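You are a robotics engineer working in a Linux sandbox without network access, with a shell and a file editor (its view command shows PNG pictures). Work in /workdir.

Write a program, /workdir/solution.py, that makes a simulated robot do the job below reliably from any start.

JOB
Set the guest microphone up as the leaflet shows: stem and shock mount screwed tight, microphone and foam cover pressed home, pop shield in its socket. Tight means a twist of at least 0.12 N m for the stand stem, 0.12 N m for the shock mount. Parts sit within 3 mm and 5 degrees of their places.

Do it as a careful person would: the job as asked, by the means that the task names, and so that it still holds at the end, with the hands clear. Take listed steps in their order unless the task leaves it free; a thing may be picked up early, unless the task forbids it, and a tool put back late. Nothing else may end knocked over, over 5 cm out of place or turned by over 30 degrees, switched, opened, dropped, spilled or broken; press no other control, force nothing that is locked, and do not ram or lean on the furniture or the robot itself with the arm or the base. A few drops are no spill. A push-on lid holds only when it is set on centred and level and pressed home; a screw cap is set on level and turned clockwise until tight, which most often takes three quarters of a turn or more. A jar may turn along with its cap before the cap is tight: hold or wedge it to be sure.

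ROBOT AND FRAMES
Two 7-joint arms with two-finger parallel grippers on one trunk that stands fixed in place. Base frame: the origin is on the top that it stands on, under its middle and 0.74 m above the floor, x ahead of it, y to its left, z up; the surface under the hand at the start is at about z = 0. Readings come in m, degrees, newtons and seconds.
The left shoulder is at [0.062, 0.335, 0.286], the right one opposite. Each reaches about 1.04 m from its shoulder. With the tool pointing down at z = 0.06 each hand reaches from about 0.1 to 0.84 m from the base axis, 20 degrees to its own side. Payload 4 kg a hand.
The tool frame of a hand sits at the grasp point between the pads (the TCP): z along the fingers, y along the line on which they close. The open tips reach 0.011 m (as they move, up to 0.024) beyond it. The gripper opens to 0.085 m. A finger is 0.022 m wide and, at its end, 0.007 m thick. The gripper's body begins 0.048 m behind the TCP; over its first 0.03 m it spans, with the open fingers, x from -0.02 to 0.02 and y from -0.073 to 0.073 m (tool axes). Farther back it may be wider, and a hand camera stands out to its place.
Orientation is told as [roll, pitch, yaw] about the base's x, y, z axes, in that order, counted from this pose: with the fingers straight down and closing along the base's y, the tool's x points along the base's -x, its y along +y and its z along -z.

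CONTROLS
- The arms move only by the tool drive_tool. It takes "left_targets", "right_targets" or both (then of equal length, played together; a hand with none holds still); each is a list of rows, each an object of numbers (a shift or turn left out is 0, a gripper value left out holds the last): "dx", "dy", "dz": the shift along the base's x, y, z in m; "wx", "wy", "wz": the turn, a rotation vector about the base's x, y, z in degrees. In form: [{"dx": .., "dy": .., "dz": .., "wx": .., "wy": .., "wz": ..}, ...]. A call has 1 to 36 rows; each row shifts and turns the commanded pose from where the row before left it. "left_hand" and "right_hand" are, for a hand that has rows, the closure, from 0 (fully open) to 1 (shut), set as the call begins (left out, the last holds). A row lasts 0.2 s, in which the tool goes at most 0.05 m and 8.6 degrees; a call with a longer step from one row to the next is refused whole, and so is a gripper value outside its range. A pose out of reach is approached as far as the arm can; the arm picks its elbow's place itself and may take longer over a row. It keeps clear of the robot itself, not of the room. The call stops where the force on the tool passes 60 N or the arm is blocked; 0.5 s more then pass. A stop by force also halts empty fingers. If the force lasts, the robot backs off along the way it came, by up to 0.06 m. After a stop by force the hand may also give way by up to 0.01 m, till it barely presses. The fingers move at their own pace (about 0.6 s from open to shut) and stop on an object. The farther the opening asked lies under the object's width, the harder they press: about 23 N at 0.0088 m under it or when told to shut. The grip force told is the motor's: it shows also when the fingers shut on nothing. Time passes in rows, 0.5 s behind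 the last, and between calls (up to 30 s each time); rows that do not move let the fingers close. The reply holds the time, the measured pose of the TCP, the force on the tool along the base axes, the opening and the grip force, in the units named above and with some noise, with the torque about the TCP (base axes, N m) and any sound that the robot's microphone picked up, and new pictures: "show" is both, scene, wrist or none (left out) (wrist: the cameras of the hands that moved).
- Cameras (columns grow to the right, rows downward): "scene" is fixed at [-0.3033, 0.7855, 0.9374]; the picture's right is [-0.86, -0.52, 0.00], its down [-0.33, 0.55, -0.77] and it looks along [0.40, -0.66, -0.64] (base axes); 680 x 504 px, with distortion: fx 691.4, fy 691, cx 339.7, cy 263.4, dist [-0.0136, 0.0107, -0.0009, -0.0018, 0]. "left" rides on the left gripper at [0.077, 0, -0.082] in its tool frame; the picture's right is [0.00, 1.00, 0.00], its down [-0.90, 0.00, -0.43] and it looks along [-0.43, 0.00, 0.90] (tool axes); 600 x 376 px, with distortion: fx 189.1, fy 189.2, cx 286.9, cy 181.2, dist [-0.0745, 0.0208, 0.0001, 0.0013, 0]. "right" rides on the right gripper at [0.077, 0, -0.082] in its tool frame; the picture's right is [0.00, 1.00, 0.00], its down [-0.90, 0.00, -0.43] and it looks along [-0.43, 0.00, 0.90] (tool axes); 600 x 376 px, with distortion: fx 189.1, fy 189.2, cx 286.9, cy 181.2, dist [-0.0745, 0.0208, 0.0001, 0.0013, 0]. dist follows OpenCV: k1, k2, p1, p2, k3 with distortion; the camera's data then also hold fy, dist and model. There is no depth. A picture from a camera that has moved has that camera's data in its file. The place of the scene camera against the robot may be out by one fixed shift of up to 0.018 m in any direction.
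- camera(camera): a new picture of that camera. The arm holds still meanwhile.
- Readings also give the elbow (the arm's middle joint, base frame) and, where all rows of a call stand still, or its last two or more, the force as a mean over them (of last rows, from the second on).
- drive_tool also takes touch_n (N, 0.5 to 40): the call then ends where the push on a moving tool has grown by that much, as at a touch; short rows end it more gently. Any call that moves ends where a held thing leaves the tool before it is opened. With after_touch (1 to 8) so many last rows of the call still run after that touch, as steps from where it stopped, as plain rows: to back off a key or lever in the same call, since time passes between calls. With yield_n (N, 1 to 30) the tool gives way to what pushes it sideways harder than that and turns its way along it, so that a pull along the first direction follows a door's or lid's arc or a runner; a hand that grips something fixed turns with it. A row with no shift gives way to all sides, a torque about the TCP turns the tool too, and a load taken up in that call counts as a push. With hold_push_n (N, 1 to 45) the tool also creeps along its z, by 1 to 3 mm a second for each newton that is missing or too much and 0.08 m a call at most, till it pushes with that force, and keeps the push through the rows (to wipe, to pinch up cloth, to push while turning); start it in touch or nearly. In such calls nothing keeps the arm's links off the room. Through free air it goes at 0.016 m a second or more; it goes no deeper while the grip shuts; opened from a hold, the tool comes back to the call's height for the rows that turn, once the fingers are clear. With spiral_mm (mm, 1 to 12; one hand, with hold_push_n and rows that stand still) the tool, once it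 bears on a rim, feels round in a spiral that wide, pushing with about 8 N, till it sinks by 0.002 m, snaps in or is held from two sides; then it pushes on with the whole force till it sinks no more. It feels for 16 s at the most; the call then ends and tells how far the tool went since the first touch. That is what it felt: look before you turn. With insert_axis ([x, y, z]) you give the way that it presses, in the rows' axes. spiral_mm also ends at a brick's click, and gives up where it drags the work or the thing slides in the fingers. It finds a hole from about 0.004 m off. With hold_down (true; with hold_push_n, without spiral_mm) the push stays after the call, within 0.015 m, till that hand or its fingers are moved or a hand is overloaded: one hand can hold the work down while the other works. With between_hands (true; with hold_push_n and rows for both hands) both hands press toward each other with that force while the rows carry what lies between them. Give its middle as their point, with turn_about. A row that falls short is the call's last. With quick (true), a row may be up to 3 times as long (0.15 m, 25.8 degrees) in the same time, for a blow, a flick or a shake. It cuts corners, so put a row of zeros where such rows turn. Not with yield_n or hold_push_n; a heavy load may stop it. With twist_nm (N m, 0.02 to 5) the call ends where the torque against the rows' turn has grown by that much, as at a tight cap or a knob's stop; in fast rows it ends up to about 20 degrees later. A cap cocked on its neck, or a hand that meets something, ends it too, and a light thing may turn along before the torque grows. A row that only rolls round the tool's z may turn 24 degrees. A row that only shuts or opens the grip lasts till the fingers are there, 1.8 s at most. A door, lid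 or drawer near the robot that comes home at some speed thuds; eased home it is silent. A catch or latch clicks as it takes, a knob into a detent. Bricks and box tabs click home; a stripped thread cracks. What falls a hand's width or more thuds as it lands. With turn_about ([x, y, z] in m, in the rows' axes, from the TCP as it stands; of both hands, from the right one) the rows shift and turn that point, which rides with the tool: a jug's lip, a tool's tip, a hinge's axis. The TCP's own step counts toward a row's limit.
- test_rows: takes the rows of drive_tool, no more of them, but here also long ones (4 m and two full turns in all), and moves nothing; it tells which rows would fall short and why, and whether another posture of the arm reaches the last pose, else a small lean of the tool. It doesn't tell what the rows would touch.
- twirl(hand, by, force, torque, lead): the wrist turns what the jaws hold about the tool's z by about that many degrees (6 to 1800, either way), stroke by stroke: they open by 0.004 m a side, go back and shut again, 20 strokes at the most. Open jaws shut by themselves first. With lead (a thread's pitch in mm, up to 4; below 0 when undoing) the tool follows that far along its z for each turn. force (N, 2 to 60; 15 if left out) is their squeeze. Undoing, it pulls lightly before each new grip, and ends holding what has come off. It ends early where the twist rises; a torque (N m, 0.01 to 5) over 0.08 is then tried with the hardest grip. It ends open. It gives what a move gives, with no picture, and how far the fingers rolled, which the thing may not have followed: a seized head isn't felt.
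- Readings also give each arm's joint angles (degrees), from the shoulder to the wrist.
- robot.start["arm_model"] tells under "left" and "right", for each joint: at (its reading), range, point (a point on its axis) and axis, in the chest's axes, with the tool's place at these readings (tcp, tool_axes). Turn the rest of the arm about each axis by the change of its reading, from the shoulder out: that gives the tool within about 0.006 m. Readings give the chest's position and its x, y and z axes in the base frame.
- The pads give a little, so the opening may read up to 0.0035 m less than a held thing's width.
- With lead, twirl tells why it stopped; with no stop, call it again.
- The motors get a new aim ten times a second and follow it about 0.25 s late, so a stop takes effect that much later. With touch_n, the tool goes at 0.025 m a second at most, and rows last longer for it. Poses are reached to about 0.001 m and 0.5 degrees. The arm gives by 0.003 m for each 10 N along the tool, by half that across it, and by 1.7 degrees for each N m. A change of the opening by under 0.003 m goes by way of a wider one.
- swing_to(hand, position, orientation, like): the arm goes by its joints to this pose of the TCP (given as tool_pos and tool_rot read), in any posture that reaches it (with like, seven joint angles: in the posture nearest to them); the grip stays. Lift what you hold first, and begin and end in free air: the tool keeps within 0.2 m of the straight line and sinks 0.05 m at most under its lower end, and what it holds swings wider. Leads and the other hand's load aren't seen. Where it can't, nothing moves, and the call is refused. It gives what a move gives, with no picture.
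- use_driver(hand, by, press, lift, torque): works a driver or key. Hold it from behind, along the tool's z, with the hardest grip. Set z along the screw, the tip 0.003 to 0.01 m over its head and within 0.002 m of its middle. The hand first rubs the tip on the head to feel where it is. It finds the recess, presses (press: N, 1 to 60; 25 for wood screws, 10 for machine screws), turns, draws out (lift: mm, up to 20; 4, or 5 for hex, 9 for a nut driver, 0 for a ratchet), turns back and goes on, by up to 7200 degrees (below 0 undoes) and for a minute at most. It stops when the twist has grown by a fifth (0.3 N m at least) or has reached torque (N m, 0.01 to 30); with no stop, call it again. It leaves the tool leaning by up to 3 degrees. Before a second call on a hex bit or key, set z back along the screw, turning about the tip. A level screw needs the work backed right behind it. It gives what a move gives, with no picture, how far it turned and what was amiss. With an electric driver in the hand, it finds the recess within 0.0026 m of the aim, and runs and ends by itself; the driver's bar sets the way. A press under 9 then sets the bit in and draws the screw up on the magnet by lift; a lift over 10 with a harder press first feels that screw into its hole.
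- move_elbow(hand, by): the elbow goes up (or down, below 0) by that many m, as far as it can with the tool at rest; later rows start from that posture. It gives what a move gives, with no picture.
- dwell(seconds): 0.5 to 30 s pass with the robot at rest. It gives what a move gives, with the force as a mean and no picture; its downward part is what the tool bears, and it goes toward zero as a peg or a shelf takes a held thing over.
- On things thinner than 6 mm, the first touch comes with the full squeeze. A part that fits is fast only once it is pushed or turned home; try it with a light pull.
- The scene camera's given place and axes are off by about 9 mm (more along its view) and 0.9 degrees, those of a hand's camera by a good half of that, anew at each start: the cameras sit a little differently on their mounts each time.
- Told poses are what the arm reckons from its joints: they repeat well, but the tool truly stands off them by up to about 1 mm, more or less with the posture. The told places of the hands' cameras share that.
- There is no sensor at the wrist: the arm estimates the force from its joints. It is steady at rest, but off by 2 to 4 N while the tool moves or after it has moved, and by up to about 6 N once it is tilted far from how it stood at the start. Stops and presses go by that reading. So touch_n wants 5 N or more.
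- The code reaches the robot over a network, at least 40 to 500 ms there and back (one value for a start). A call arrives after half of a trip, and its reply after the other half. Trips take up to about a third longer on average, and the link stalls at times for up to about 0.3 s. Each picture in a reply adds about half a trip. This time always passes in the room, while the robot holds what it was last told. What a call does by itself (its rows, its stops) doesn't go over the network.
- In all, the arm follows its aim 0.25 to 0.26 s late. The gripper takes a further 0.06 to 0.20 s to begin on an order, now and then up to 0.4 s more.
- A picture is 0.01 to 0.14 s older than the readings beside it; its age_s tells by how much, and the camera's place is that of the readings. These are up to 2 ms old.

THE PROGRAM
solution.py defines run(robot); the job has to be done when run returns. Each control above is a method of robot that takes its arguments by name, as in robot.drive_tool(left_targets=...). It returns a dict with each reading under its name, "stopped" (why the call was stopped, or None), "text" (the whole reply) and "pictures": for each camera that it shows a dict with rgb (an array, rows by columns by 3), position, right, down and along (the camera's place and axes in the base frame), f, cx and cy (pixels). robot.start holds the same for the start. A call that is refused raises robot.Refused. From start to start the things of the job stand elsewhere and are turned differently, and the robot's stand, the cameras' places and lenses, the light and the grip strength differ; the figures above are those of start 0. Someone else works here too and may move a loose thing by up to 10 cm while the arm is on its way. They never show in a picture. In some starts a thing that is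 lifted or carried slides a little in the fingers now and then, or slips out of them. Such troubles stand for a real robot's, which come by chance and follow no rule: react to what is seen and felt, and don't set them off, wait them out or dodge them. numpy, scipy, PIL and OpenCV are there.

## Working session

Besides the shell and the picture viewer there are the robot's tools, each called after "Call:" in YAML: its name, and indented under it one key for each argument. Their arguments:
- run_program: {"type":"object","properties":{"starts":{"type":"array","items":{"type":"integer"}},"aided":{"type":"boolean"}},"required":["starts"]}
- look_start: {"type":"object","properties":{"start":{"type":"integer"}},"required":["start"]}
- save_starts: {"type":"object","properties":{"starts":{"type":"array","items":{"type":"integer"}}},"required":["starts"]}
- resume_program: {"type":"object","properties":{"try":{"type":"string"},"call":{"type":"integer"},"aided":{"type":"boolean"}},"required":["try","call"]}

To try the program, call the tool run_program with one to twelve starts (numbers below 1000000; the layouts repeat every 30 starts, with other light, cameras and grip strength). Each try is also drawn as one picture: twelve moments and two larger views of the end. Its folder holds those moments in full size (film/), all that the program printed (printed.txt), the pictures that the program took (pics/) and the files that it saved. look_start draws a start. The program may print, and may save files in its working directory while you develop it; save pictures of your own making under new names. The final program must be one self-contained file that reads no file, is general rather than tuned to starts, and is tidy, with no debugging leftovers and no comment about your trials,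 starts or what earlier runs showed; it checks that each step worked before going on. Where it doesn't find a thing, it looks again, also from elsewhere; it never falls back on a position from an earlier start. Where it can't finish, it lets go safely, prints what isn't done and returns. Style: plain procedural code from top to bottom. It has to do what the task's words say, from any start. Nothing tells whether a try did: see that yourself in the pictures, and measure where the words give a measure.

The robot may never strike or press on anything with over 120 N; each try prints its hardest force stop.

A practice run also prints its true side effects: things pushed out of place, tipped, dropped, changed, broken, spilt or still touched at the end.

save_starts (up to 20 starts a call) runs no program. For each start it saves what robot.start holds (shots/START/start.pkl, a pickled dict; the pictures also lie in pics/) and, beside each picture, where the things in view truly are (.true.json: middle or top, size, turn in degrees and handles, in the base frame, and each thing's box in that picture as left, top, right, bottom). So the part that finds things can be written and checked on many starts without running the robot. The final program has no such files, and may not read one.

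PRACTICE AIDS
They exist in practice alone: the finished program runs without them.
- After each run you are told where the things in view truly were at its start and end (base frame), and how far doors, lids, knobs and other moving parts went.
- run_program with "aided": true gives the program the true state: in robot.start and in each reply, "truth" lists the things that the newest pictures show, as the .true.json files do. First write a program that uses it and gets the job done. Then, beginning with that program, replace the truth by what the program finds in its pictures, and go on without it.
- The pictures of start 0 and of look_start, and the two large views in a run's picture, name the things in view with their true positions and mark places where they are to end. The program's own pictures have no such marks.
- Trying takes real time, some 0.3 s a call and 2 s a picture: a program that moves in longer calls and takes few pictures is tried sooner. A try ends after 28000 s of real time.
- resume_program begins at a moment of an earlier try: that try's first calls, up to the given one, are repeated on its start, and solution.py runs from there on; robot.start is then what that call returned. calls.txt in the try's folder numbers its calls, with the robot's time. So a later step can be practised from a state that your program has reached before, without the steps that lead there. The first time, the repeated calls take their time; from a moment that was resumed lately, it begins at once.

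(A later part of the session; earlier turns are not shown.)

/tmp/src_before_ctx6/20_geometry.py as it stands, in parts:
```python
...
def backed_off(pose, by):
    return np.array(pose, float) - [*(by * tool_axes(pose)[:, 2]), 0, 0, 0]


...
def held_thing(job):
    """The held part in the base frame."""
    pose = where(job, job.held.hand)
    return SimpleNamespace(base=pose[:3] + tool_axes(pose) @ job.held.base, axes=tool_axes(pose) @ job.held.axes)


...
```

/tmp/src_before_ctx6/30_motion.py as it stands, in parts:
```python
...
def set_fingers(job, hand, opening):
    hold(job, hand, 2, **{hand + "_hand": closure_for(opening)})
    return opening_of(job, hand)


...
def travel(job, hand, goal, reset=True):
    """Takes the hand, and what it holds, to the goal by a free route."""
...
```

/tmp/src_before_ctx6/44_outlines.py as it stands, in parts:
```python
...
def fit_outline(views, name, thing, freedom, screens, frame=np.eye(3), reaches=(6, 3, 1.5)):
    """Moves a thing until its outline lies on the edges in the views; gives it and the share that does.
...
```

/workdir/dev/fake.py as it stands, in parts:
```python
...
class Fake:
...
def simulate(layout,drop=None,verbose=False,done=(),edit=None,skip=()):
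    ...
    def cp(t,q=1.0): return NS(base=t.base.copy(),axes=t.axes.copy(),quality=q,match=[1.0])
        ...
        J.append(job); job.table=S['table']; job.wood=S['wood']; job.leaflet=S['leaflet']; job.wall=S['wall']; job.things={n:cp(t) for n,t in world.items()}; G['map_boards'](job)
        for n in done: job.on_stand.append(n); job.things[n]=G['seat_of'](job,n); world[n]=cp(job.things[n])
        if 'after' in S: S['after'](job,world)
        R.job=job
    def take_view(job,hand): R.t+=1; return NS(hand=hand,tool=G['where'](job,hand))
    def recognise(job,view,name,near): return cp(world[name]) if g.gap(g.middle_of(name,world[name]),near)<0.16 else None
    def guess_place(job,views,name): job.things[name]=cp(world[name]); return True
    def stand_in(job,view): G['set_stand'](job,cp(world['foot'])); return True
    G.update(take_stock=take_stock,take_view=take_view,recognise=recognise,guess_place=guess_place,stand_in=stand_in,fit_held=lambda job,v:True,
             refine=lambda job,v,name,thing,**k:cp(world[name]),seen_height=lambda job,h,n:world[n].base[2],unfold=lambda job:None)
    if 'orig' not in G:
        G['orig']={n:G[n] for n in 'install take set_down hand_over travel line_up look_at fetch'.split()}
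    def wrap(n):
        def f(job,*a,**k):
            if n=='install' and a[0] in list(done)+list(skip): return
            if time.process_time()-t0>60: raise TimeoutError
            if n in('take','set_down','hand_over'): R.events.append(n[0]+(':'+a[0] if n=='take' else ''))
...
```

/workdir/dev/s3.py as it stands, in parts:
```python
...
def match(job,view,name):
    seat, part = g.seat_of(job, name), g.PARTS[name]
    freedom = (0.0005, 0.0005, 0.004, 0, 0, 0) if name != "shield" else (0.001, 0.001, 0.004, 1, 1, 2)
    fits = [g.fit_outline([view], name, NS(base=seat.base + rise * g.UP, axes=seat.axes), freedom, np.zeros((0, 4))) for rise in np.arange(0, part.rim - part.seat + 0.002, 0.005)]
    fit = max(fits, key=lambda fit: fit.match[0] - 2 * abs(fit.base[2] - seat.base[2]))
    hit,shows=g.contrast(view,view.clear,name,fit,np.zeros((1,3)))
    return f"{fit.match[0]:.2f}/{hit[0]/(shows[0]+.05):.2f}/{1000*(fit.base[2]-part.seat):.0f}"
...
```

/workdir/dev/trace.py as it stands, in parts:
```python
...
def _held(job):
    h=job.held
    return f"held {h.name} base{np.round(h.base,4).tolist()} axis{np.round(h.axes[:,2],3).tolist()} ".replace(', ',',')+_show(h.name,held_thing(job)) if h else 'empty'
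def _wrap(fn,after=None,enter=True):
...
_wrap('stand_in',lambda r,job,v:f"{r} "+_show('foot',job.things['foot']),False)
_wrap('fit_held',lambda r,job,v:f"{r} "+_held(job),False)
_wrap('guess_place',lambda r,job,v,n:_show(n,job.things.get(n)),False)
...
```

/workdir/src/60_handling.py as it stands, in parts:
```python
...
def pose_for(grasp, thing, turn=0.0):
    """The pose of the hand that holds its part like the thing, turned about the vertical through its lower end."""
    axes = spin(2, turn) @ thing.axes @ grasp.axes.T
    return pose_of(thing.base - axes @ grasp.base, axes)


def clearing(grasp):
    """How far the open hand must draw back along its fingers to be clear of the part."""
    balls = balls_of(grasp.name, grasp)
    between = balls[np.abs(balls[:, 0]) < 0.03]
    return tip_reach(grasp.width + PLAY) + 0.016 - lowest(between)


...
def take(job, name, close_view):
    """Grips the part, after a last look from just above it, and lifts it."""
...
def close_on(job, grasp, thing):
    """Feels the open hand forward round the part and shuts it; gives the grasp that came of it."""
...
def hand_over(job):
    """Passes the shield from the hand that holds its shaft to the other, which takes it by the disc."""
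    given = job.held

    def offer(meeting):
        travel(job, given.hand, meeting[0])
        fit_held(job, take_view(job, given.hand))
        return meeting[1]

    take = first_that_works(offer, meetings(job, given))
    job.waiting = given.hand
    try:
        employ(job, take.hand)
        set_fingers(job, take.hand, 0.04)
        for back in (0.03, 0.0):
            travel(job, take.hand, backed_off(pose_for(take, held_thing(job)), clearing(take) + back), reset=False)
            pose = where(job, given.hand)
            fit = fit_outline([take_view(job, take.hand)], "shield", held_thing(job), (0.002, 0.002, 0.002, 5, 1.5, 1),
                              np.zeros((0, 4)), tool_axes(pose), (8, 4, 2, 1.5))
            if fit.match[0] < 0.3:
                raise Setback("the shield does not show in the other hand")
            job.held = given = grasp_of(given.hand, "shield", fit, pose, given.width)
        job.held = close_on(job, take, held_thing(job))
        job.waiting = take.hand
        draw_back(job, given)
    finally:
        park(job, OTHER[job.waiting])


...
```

```bash
cd /workdir; python - <<'E'
p='src/60_handling.py'; s=open(p).read()
a=s.index("        set_fingers(job, take.hand, 0.04)"); b=s.index("        job.waiting = take.hand")
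s=s[:a]+'''        set_fingers(job, take.hand, 0.045)
        offered = held_thing(job)
        travel(job, take.hand, backed_off(pose_for(take, offered), clearing(take) + 0.01), reset=False)
        seen = fit_outline([take_view(job, take.hand)], "shield", offered, (0.004, 0, 0, 0, 0, 5), np.zeros((0, 4)),
                           offered.axes, (8, 4, 2, 1.5))
        job.held = close_on(job, take, seen if seen.match[0] > 0.3 else offered)
'''+s[b:]
open(p,'w').write(s)
p='dev/trace.py'; s=open(p).read()
s=s.replace('''_wrap('fit_held',lambda r,job,v:f"{r} "+_held(job),False)''','''_wrap('fit_held',lambda r,job,*a:_held(job),False); _wrap('feel_depth',lambda r,job,*a:f"{r if r is None else round(r,4)} "+_held(job),False)''')
open(p,'w').write(s)
p='dev/fake.py'; s=open(p).read()
s=s.replace("fit_held=lambda job,v:True,","fit_held=lambda job,v,felt=0:None,feel_depth=lambda job,seat,turn:0.0,fit_outline=lambda v,name,thing,*a:cp(world[name]),")
open(p,'w').write(s)
E
cat dev/f4.py dev/par.sh dev/sum.sh; python dev/build.py final; python dev/lint.py | grep -v 'unused local'; dev/par.sh fake.py 0 1 2 3 5 6 | cut -c1-200
```

```text
from fake import *
import os,cv2
np.set_printoptions(precision=3,suppress=True,linewidth=200)
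def dropper(L,rep,name):
    rng=np.random.default_rng(L*10+rep); st=dict(done=False,at=rng.uniform(0.02,0.22))
    def drop(R,n):
        if st['done'] or n!=name or R.travelled<st['at']: return False
        c=g.middle_of(n,R.world[n])*[1,1,0]; job=R.job
        obs=G['obstacle_balls'](job,'left',leave_out=[n])
        for k in range(200):
            yaw=rng.uniform(0,360); p=c+np.r_[rng.normal(0,0.04+k*0.001,2),0]
            t=g.thing_at(p+g.thickness_of(n)*g.UP-g.heading(yaw)*g.length_of(n)/2,yaw,90)
            b=g.balls_of(n,t)
            if g.room_between(b,obs)>-0.003 and b[:,0].min()>0 and ((b[:,:3]-job.leaflet.base)@job.leaflet.axes)[:,0].max()<0: break
        R.world[n]=t; st['done']=True; st['pose']=(p.round(2)[:2].tolist(),round(yaw)); return True
    return drop,st
class Stop(Exception): pass
if __name__=='__main__':
  name=os.environ.get('P','shield'); order=list(g.PARTS)[1:]
  for a in sys.argv[1:]:
    L,rep=map(int,a.split('/')); drop,st=dropper(L,rep,name)
    def verbose(n,job,a,e):
        if isinstance(e,G['Slip']): return
        print(L,rep,n,e,st.get('pose'),'cpu',round(time.process_time()-t0))
        if n=='travel':
            hand,goal=a[0],np.array(a[1]); start=job.aim[hand]; body=G['body_of'](job,hand); obs=G['obstacle_balls'](job,hand)
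            print('  ',hand,job.held and job.held.name,'start',start,round(g.room_at(hand,start,body,obs),3),'goal',goal,round(g.room_at(hand,goal,body,obs),3),g.station_of(hand,start),g.station_of(hand,goal))
            a,b=g.station_of(hand,start),g.station_of(hand,goal); z=max(a[2],b[2],0.12)
            st_=[a,g.raised(a,z-a[2]),g.raised(b,z-b[2]),b]
            for pr in zip(st_,st_[1:]):
              for p in g.poses_between(hand,*pr):
                arm=g.posture(hand,p)
                if arm is None: print('     unreach',p); continue
                B=np.vstack([g.placed(body,p[:3],g.tool_axes(p)),np.linspace([*arm.elbow,0.06],[*arm.wrist,0.056],6)]); D=g.cdist(B[:,:3],obs[:,:3])-B[:,3:]-obs[:,3]; i,j=np.unravel_index(D.argmin(),D.shape)
                if D.min()<0.016: print('    ',p,round(D.min(),3),B[i],obs[j])
        if n=='take':
            t=job.things[name]
            for hand in g.SIDE:
                obs=G['obstacle_balls'](job,hand,leave_out=[name]); r=[]
                for pose,w in g.grip_poses(name,t):
                    gr=g.grasp_of(hand,name,t,pose,w); r.append((round(g.room_to_work(gr,pose,obs),3),round(g.slant_of(pose)),w,round(g.room_between(g.hand_balls(w+g.PLAY),g.balls_of(name,gr)),3)))
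                print('  ',hand,len(r),sorted(r)[::-1][:6], 'can fit',G['can_fit'](job,g.top_grasp(hand,name)))
        raise Stop
    t0=time.process_time()
    try: simulate(L,drop=drop,done=order[:order.index(name)],verbose=verbose); print(L,rep,'ok',round(time.process_time()-t0))
    except Stop: pass
#!/bin/bash
# par.sh script args... : split args over two processes
export OMP_NUM_THREADS=1 OPENBLAS_NUM_THREADS=1; s=$1; shift; A=(); B=(); k=0
for x in "$@"; do if ((k++%2)); then B+=($x); else A+=($x); fi; done
cd /workdir/dev; timeout ${T:-560} python $s "${A[@]}" > /tmp/a.txt 2>&1 & timeout ${T:-560} python $s "${B[@]}" > /tmp/b.txt 2>&1; wait; cat /tmp/a.txt /tmp/b.txt
#!/bin/bash
for d in $(ls -d /workdir/runs/$1_* | sort -V); do echo -n "${d##*start}: "; grep -E '^!!|^> install|^>+ (set_down|hand_over|survey)|Traceback' $d/log.txt | sed -E 's/!! SETBACK in /!/; s/^> install //; s/^>+ //; s/ : /:/; s/the (left|right) arm did not get through: stopped in row [0-9]+ \([a-z]+ hand\)//; s/ out of the fingers//; s/\bthe //g' | cut -c1-60 | awk '$0!=p{if(p!="")printf "%s%s; ",p,(n>1?" x" n:""); n=0} {p=$0;n++} END{print p}' | cut -c1-${W:-420}; done
1978 lines
unused globals ['run']
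long lines 14
0 t587 cpu4 t:stemR0 t:mountR0 t:micL15 t:foamL15 t:shieldR0
2 t498 cpu4 t:stemR0 t:mountR0 t:micR0 t:foamR0 t:shieldR0
5 t566 cpu4 t:stemR45 t:mountR15 t:micR15 t:foamR0 t:shieldR0
1 t578 cpu4 t:stemR0 t:mountR0 t:micL15 t:foamR0 t:shieldR0
3 t552 cpu4 t:stemR0 t:mountR0 t:micL15 t:foamL0 t:shieldR0
6 t530 cpu5 t:stemR0 t:mountR15 t:micR47 t:foamR0 t:shieldR0
```

```bash
cd /workdir; cut -c1-170 /tmp/mc1.txt | head -70; W=600 dev/sum.sh 024 | grep -E '^(13|22|12):'
```

```text
stem 0/0 ([0.33, 0.2], 97) c15  out o R15 s !travel:no free way for the ri R0 
stem 1/1 ([0.11, 0.16], 53) c62  out o R15 s !travel:no free way for the rix8 s !travel:no free way for the rix8 s !travel:no free way for the FAIL
stem 2/0 ([0.33, -0.06], 166) c2  out o  !take:no way to do it within  !take:no way to do it within  !take:no way to do it within  !take:no way FAIL
stem 8/0 ([0.2, -0.05], 7) c1  out o  !take:no way to do it within  !take:no way to do it within  !take:no way to do it within  !take:no way FAIL
stem 12/0 ([0.21, 0.0], 186) c28  out o L21 s !travel:no free way for the lex2 L0 
stem 14/1 ([0.23, 0.09], 359) c2  out o  !take:no way to do it within  !take:no way to do it within  !take:no way to do it within  !take:no way FAIL
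stem 17/1 ([0.2, 0.1], 273) c64  out o R21 s !travel:no free way for the rix16 FAIL
stem 23/0 ([0.22, 0.35], 186) c26  out o R0 s R21 s !travel:no free way for the rix2 R0 
stem {(0, 0): 34, (1, 0): 18}
mount 0/1 ([0.39, 0.13], 342) c23  out  L0 s R45 
mount 8/0 ([0.44, -0.02], 211) c3  out  !look_ano way to do it withinx9 FAIL
mount 12/0 ([0.15, 0.19], 134) c19  out  R0 s L52 
mount 18/0 ([0.12, -0.02], 241) c1  out   !take:no way to do it within  !take:no way to do it within  !take:no way to do it within  !take:no way  FAIL
mount 18/1 ([0.19, -0.17], 280) c1  out   !take:no way to do it within  !take:no way to do it within  !take:no way to do it within  !take:no way  FAIL
mount 26/1 ([0.1, 0.18], 205) c48  out  L47 !travel:no free way for the lex9 
mount 28/0 ([0.35, 0.3], 262) c17  out  R33 s R0 
mount {(0, 0): 37, (1, 0): 16}
/workdir/src/30_motion.py:23: UserWarning: Gimbal lock detected. Setting third angle to zero since it is not possible to uniquely determine all angles.
  reply = getattr(job.robot, control)(**arguments)
mic 2/0 ([0.36, -0.57], 136) c23  out of R15 s !travel:no free way for the rix7 R0 
mic 3/0 ([0.1, -0.17], 154) c21  out of R47 !travel:no free way for the rix5 
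mic 4/1 ([0.3, -0.36], 204) c61  out of R15 s !travel:no free way for the rix4 !look_ano way to do it within !travel:no free way for the rix4  FAIL
mic 8/0 ([0.22, -0.13], 7) c1  out of  !take:no way to do it within  !take:no way to do it within  !take:no way to do it within  !take:no wa FAIL
mic 10/0 ([0.45, 0.13], 288) c3  out of !look_ano way to do it withinx9 FAIL
mic 11/0 ([0.4, 0.02], 243) c3  out of !look_ano way to do it withinx9 FAIL
mic 13/0 ([0.15, -0.28], 182) c1  out of  !take:no way to do it within  !take:no way to do it within  !take:no way to do it within  !take:no wa FAIL
mic 13/1 ([0.12, -0.31], 283) c2  out of  !take:no way to do it within  !take:no way to do it within  !take:no way to do it within  !take:no wa FAIL
mic 15/0 ([0.16, 0.01], 335) c1  out of  !take:no way to do it within  !take:no way to do it within  !take:no way to do it within  !take:no wa FAIL
mic 16/0 ([0.14, -0.24], 228) c62  out of L15 s L0 s !travel:no free way for the lex17 FAIL
mic 17/0 ([0.1, -0.22], 163) c15  out of R47 !travel:no free way for the rix6 
mic 17/1 ([0.1, 0.01], 252) c3  out of  !take:no way to do it within  !take:no way to do it within  !take:no way to do it within  !take:no wa FAIL
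mic 18/0 ([0.22, -0.25], 241) c24  out of L0 s !travel:no free way for the lex6 L0 
mic 18/1 ([0.3, -0.26], 319) c16  out of L0 s !travel:no free way for the lex4 L0 
mic 20/0 ([0.25, -0.23], 239) c1  out of  !take:no way to do it within  !take:no way to do it within  !take:no way to do it within  !take:no wa FAIL
mic 20/1 ([0.26, -0.24], 246) c20  out of L0 s !travel:no free way for the lex5 L0 
mic 23/0 ([0.12, -0.09], 186) c32  out of R64 !travel:no free way for the rix11 
mic 26/1 ([0.25, -0.13], 257) c16  out of L0 s !travel:no free way for the lex5 L0 
mic {(1, 0): 11, (0, 0): 30, (2, 0): 1}
foam 2/1 ([0.18, -0.12], 218) c26  out o L15 s !travel:no free way for the lex8 L0 
foam 3/0 ([0.14, -0.08], 154) c26  out o L33 s !travel:no free way for the lex7 L0 
foam 3/1 ([0.19, -0.0], 229) c61  out o L15 s !travel:no free way for the lex30 FAIL
foam 4/0 ([0.19, -0.16], 250) c40  out o L0 s L21 s !travel:no free way for the lex7 L0 
foam 5/0 ([0.15, 0.09], 45) c61  out o R21 s !travel:no free way for the rix24 FAIL
foam 5/1 ([0.23, 0.25], 209) c3  out o !look_ano way to do it withinx9 FAIL
foam 6/0 ([0.2, 0.04], 178) c60  out o R21 s !travel:no free way for the rix8 s !travel:no free way for the rix8 s !travel:no free way for the FAIL
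foam 8/1 ([0.31, -0.12], 71) c17  out o L0 s L47 
foam 9/0 ([0.14, 0.06], 245) c61  out o L21 s !travel:no free way for the lex8 s !travel:no free way for the lex8 s !travel:no free way for the FAIL
foam 10/0 ([0.29, 0.1], 353) c62  out o R33 s !travel:no free way for the rix23 FAIL
foam 15/1 ([0.05, 0.17], 130) c61  out o L33 s !travel:no free way for the lex21 FAIL
foam 16/1 ([0.18, -0.16], 260) c21  out o L15 s R47 
foam 17/1 ([0.21, -0.25], 273) c62  out o R61 !travel:no free way for the rix25 FAIL
foam 18/0 ([0.1, -0.03], 241) c1  out o  !take:no way to do it within  !take:no way to do it within  !take:no way to do it within  !take:no way FAIL
foam 19/0 ([0.2, -0.14], 30) c62  out o R33 s !travel:no free way for the rix16 FAIL
foam 20/0 ([0.32, -0.26], 239) c61  out o L15 s !travel:no free way for the lex8 s !travel:no free way for the lex8 s !travel:no free way for the FAIL
foam 22/0 ([0.13, -0.01], 65) c32  out o R15 s !travel:no free way for the rix8 s !travel:no free way for the rix8 R0 
foam 23/1 ([0.22, 0.12], 313) c62  out o L21 s !travel:no free way for the lex16 FAIL
foam 25/1 ([0.28, -0.11], 320) c3  out o !look_ano way to do it withinx9 FAIL
foam 26/1 ([0.22, -0.28], 205) c20  out o L0 s R52 
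foam {(0, 0): 31, (1, 0): 9}
12: survey; stem; !seen_height right stem:stem is not on stand; stem; survey x2; !locate stem:stem was not found; stem; survey; !locate stem:stem was not found; stem; survey x3; !locate stem:no way to do it within reach; stem; !locate stem:no way to do it within reach; stem; !locate stem:no way to do it within reach; stem; !locate stem:no way to do it within reach; stem; !locate stem:no way to do it within reach; stem; !locate stem:no way to do it within reach; stem; !locate stem:no way to do it within reach
13: survey; stem; !travel left:stem slipped; stem; set_down x6; !fetch stem:stem could not be taken in a way that fits; stem; set_down x6; !fetch stem:stem could not be taken in a way that fits; stem; set_down x2; !take stem:stem slipped; stem; set_down x2; mount; mic; foam; shield
22: survey; stem; !feel_in:stem did not go in; stem; !seen_height left stem:stem is not on stand; stem; survey; !locate stem:stem was not found; stem; survey; !locate stem:stem was not found; stem; !take stem:no way to do it within reach; stem; survey x2; !locate stem:stem was not found; stem; survey; !take stem:no way to do it within reach; stem; survey x2; !locate stem:stem was not found; stem; survey; !locate stem:stem was not found; stem; !locate stem:stem was not found
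```

```bash
cd /workdir/dev; export OMP_NUM_THREADS=1; (P=foam timeout 200 python f4.py 17/1 5/0 2>&1 | awk '/^     /{n++; if(n>4)next} !/^     /{n=0} {print}' | cut -c1-250 > /tmp/n1.txt & (P=mic timeout 200 python f4.py 3/0 23/0 13/0 20/0 15/0; P=mount python f4.py 26/1 18/1; P=stem python f4.py 2/0 8/0 14/1) 2>&1 | awk '/^     /{n++; if(n>4)next} !/^     /{n=0} {print}' | cut -c1-250 > /tmp/n2.txt; wait); cat /tmp/n1.txt /tmp/n2.txt
```

```text
17 1 ok 2
5 0 travel no free way for the right hand ([0.15, 0.08], 45) cpu 13
   right None start [  0.124   0.09    0.047 -55.     75.      0.   ] 0.023 goal [  0.118   0.091   0.099 300.      0.      0.   ] 0.032 [ 36.652   0.294  -0.159 -91.652  75.      0.   ] [ 82.155   0.425   0.123 217.845   0.      0.   ]
     [  0.124   0.09    0.075 -55.     75.      0.   ] 0.011 [0.11  0.019 0.089 0.019] [0.055 0.    0.103 0.03 ]
     unreach [  0.124   0.09    0.103 -55.     75.      0.   ]
     unreach [  0.124   0.09    0.131 -55.     75.      0.   ]
     unreach [  0.124   0.09    0.16  -55.     75.      0.   ]
/workdir/src/30_motion.py:23: UserWarning: Gimbal lock detected. Setting third angle to zero since it is not possible to uniquely determine all angles.
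  reply = getattr(job.robot, control)(**arguments)
3 0 ok 4
23 0 travel no free way for the right hand ([0.12, -0.09], 186) cpu 8
   right mic start [   0.081   -0.091    0.075 -174.224   60.     -30.   ] 0.02 goal [   0.218    0.198    0.259 -180.     -30.       0.   ] 0.043 [150.374   0.274  -0.077 395.402  60.    -30.   ] [ 59.377   0.613   0.241 120.623 -30.      0.   ]
     unreach [   0.081   -0.091    0.277 -174.224   60.     -30.   ]
     unreach [   0.081   -0.091    0.306 -174.224   60.     -30.   ]
     unreach [   0.081   -0.091    0.335 -174.224   60.     -30.   ]
     unreach [   0.081   -0.091    0.364 -174.224   60.     -30.   ]
13 0 ok 43
20 0 take no way to do it within reach ([0.25, -0.23], 239) cpu 1
   left 90 [(-0.0, 64, 0.0373, 0.002), (-0.001, 52, 0.0373, 0.001), (-0.001, 52, 0.0373, 0.001), (-0.002, 33, 0.0373, 0.001), (-0.002, 33, 0.0373, 0.001), (-0.003, 41, 0.0373, 0.001)] can fit True
   right 90 [(-0.0, 64, 0.0373, 0.002), (-0.001, 52, 0.0373, 0.001), (-0.001, 52, 0.0373, 0.001), (-0.002, 33, 0.0373, 0.001), (-0.002, 33, 0.0373, 0.001), (-0.003, 41, 0.0373, 0.001)] can fit True
15 0 take no way to do it within reach ([0.16, 0.02], 335) cpu 1
   left 90 [(0.001, 21, 0.0373, 0.005), (0.001, 15, 0.0373, 0.006), (-0.0, 33, 0.0373, 0.0), (-0.0, 33, 0.0373, 0.0), (-0.001, 41, 0.0373, 0.001), (-0.001, 30, 0.0373, 0.001)] can fit True
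   right 90 [(0.002, 47, 0.0373, 0.006), (0.002, 47, 0.0373, -0.0), (0.002, 33, 0.0373, 0.006), (0.001, 33, 0.0373, 0.006), (0.001, 33, 0.0373, 0.006), (0.001, 21, 0.0373, 0.006)] can fit True
26 1 travel no free way for the left hand ([0.1, 0.18], 205) cpu 21
   left mount start [   0.092    0.172    0.074 -155.276   45.      15.   ] 0.039 goal [   0.329   -0.119    0.166 -157.     -45.       0.   ] 0.052 [-133.882    0.275   -0.     -21.394   45.      15.   ] [-37.639   0.595   0.099 240.639 -45.      0.
     unreach [   0.092    0.172    0.122 -155.276   45.      15.   ]
     unreach [   0.092    0.172    0.146 -155.276   45.      15.   ]
     unreach [   0.092    0.172    0.17  -155.276   45.      15.   ]
     unreach [   0.092    0.172    0.194 -155.276   45.      15.   ]
18 1 take no way to do it within reach ([0.18, -0.16], 280) cpu 1
   left 90 [(-0.004, 41, 0.054, 0.003), (-0.004, 41, 0.054, 0.003), (-0.004, 33, 0.054, 0.003), (-0.004, 33, 0.054, 0.003), (-0.004, 30, 0.054, 0.004), (-0.004, 30, 0.054, 0.004)] can fit True
   right 90 [(-0.004, 52, 0.054, 0.004), (-0.004, 52, 0.054, 0.004), (-0.004, 41, 0.054, 0.003), (-0.004, 41, 0.054, 0.003), (-0.004, 33, 0.054, 0.003), (-0.004, 33, 0.054, 0.003)] can fit True
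2 0 travel no free way for the left hand ([0.32, -0.07], 166) cpu 15
   left stem start [  0.11   -0.115   0.071 -30.    -15.      0.   ] 0.018 goal [ 0.126 -0.102  0.08  65.    75.     0.   ] 0.014 [-92.743   0.406   0.084  62.743 -15.      0.   ] [-39.88    0.251  -0.126 464.88   75.      0.   ]
     [ 0.111 -0.056  0.099  9.224 -7.241  0.   ] 0.015 [ 0.097 -0.011  0.15   0.019] [0.055 0.    0.103 0.03 ]
     [ 0.108 -0.05   0.098 17.069 -5.69   0.   ] 0.009 [ 0.089 -0.007  0.15   0.019] [0.055 0.    0.103 0.03 ]
     [ 0.105 -0.047  0.097 24.914 -4.138  0.   ] 0.005 [ 0.082 -0.006  0.149  0.019] [0.055 0.    0.103 0.03 ]
     [ 0.102 -0.046  0.097 32.759 -2.586  0.   ] 0.001 [ 0.075 -0.008  0.149  0.019] [0.055 0.    0.103 0.03 ]
8 0 take no way to do it within reach ([0.2, -0.06], 7) cpu 1
   left 82 [(-0.008, 41, 0.0226, -0.002), (-0.008, 41, 0.0226, -0.002), (-0.008, 30, 0.0226, -0.002), (-0.008, 30, 0.0226, -0.002), (-0.009, 41, 0.0226, -0.002), (-0.009, 41, 0.0226, -0.002)] can fit True
   right 82 [(-0.008, 41, 0.0226, -0.002), (-0.008, 41, 0.0226, -0.002), (-0.01, 21, 0.0226, 0.003), (-0.01, 21, 0.0226, 0.003), (-0.01, 21, 0.0226, 0.003), (-0.01, 21, 0.0226, 0.003)] can fit True
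14 1 take no way to do it within reach ([0.23, 0.08], 359) cpu 1
   left 82 [(-0.007, 61, 0.0226, 0.004), (-0.008, 52, 0.0226, -0.002), (-0.008, 52, 0.0226, -0.002), (-0.008, 41, 0.0226, -0.002), (-0.008, 41, 0.0226, -0.002), (-0.011, 33, 0.0226, 0.003)] can fit True
   right 82 [(-0.007, 30, 0.0226, -0.002), (-0.007, 30, 0.0226, -0.002), (-0.008, 52, 0.0226, -0.002), (-0.008, 52, 0.0226, -0.002), (-0.008, 41, 0.0226, -0.002), (-0.008, 41, 0.0226, -0.002)] can fit True
```

```bash
cd /workdir; for d in runs/02[124]_*; do grep -B7 -A14 'slipped out' $d/log.txt | grep -E '= take|left the tool|slipped|recognise' | sed -E 's/base\[.*mid/mid/; s/ r\[.*o0/ o0/; s/; the commanded.*//' | cut -c1-170 | sed "s/^/${d##*/} /"; done | head -50
```

```text
021_start0   = take stem held stem mid[0.2246,0.3408,0.0822] z0.0462 y-0.0 t0.3 q-1.00 TRUE [0.225,0.343,0.082] y118.0 t0 z0.046 cpu0.7
021_start0 105 [277.9] drive r {rows: (25,[0.0542,-0.5198,0.0214,0.1,-0.1,-23.0])} -> p[0.3199,-0.079,0.1331] o0.0 j[38,22,-8,117,4,41,-6] stopped in row 21 (right hand): the held t
021_start0 !! SETBACK in travel right : the right arm did not get through: stopped in row 21 (right hand): the held thing left the tool
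021_start0 !! SETBACK in line_up : the stem slipped out of the fingers
021_start0   = recognise stem None cpu0.8
021_start0   = recognise stem None cpu1.3
022_start12   = take stem held stem mid[0.2069,0.2194,0.0813] z0.0453 y-0.0 t0.1 q-1.00 TRUE [0.207,0.22,0.081] y6.0 t0 z0.045 cpu0.7
022_start12 112 [364.8] drive r {rows: (23,[-0.0833,-0.1275,0.0226,-0.1,0.1,62.2])} -> p[0.129,0.103,0.1364] o0.0 j[62,32,-27,102,18,51,-25] stopped in row 22 (right hand): the held 
022_start12 !! SETBACK in travel right : the stem slipped out of the fingers
022_start12   = recognise stem mid[0.1646,0.0796,0.0241] z0.0283 y-60.9 t96.7 q0.58 TRUE [0.167,0.075,0.017] y19.0 t105 z-0.008 cpu0.9
022_start12   = recognise stem mid[0.169,0.071,0.0171] z0.0318 y-62.7 t114.1 q0.81 TRUE [0.167,0.075,0.017] y19.0 t105 z-0.008 cpu0.7
024_start13   = take stem held stem mid[0.1808,0.0145,0.0813] z0.0453 y-0.0 t0.3 q-1.00 TRUE [0.181,0.015,0.081] y36.0 t0 z0.045 cpu0.5
024_start13 !! SETBACK in travel left : the stem slipped out of the fingers
024_start13   = recognise stem mid[0.0978,-0.0972,0.0115] z0.0115 y95.6 t90.0 q0.80 TRUE [0.099,-0.098,0.012] y-175.0 t90 z-0.005 cpu0.7
024_start13   = recognise stem mid[0.0978,-0.0984,0.0115] z0.0115 y95.5 t90.0 q0.78 TRUE [0.099,-0.098,0.012] y-175.0 t90 z-0.005 cpu0.8
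024_start13 384 [787.6] drive l {rows: (6,[0.0,0.0,0.045,0.0,0.0,0.0])} -> p[0.0363,-0.135,0.0718] o0.0 j[84,39,-14,100,13,42,-14] stopped in row 6 (left hand): the held thing left t
024_start13 !! SETBACK in take stem : the stem slipped out of the fingers
024_start13   = recognise stem mid[0.0363,-0.1404,0.0115] z0.0115 y90.7 t90.0 q0.88 TRUE [0.037,-0.141,0.012] y-180.0 t90 z-0.004 cpu0.6
024_start18 !! SETBACK in take mic : the mic slipped out of the fingers
024_start21   = take shield held shield mid[0.244,-0.6385,0.1736] z0.0586 y-99.1 t0.1 q-1.00 TRUE [0.242,-0.638,0.173] y-99.0 t0 z0.058 cpu0.2
024_start21 314 [800.1] drive r {rows: (36,[0.1574,0.3804,0.0274,0.5,-0.3,137.2])} -> p[0.3717,-0.5019,0.2957] o0.0 j[-23,7,8,101,-2,72,80] stopped in row 18 (right hand): the held t
024_start21 !! SETBACK in travel right : the shield slipped out of the fingers
024_start21   = recognise shield mid[0.295,-0.462,0.0083] z0.0083 y121.3 t90.0 q0.76 TRUE [0.292,-0.46,0.008] y135.0 t91 z-0.004 cpu2.0
024_start21   = recognise shield mid[0.2934,-0.4603,0.0067] z0.0098 y121.8 t91.5 q0.87 TRUE [0.292,-0.46,0.008] y135.0 t91 z-0.004 cpu3.5
```

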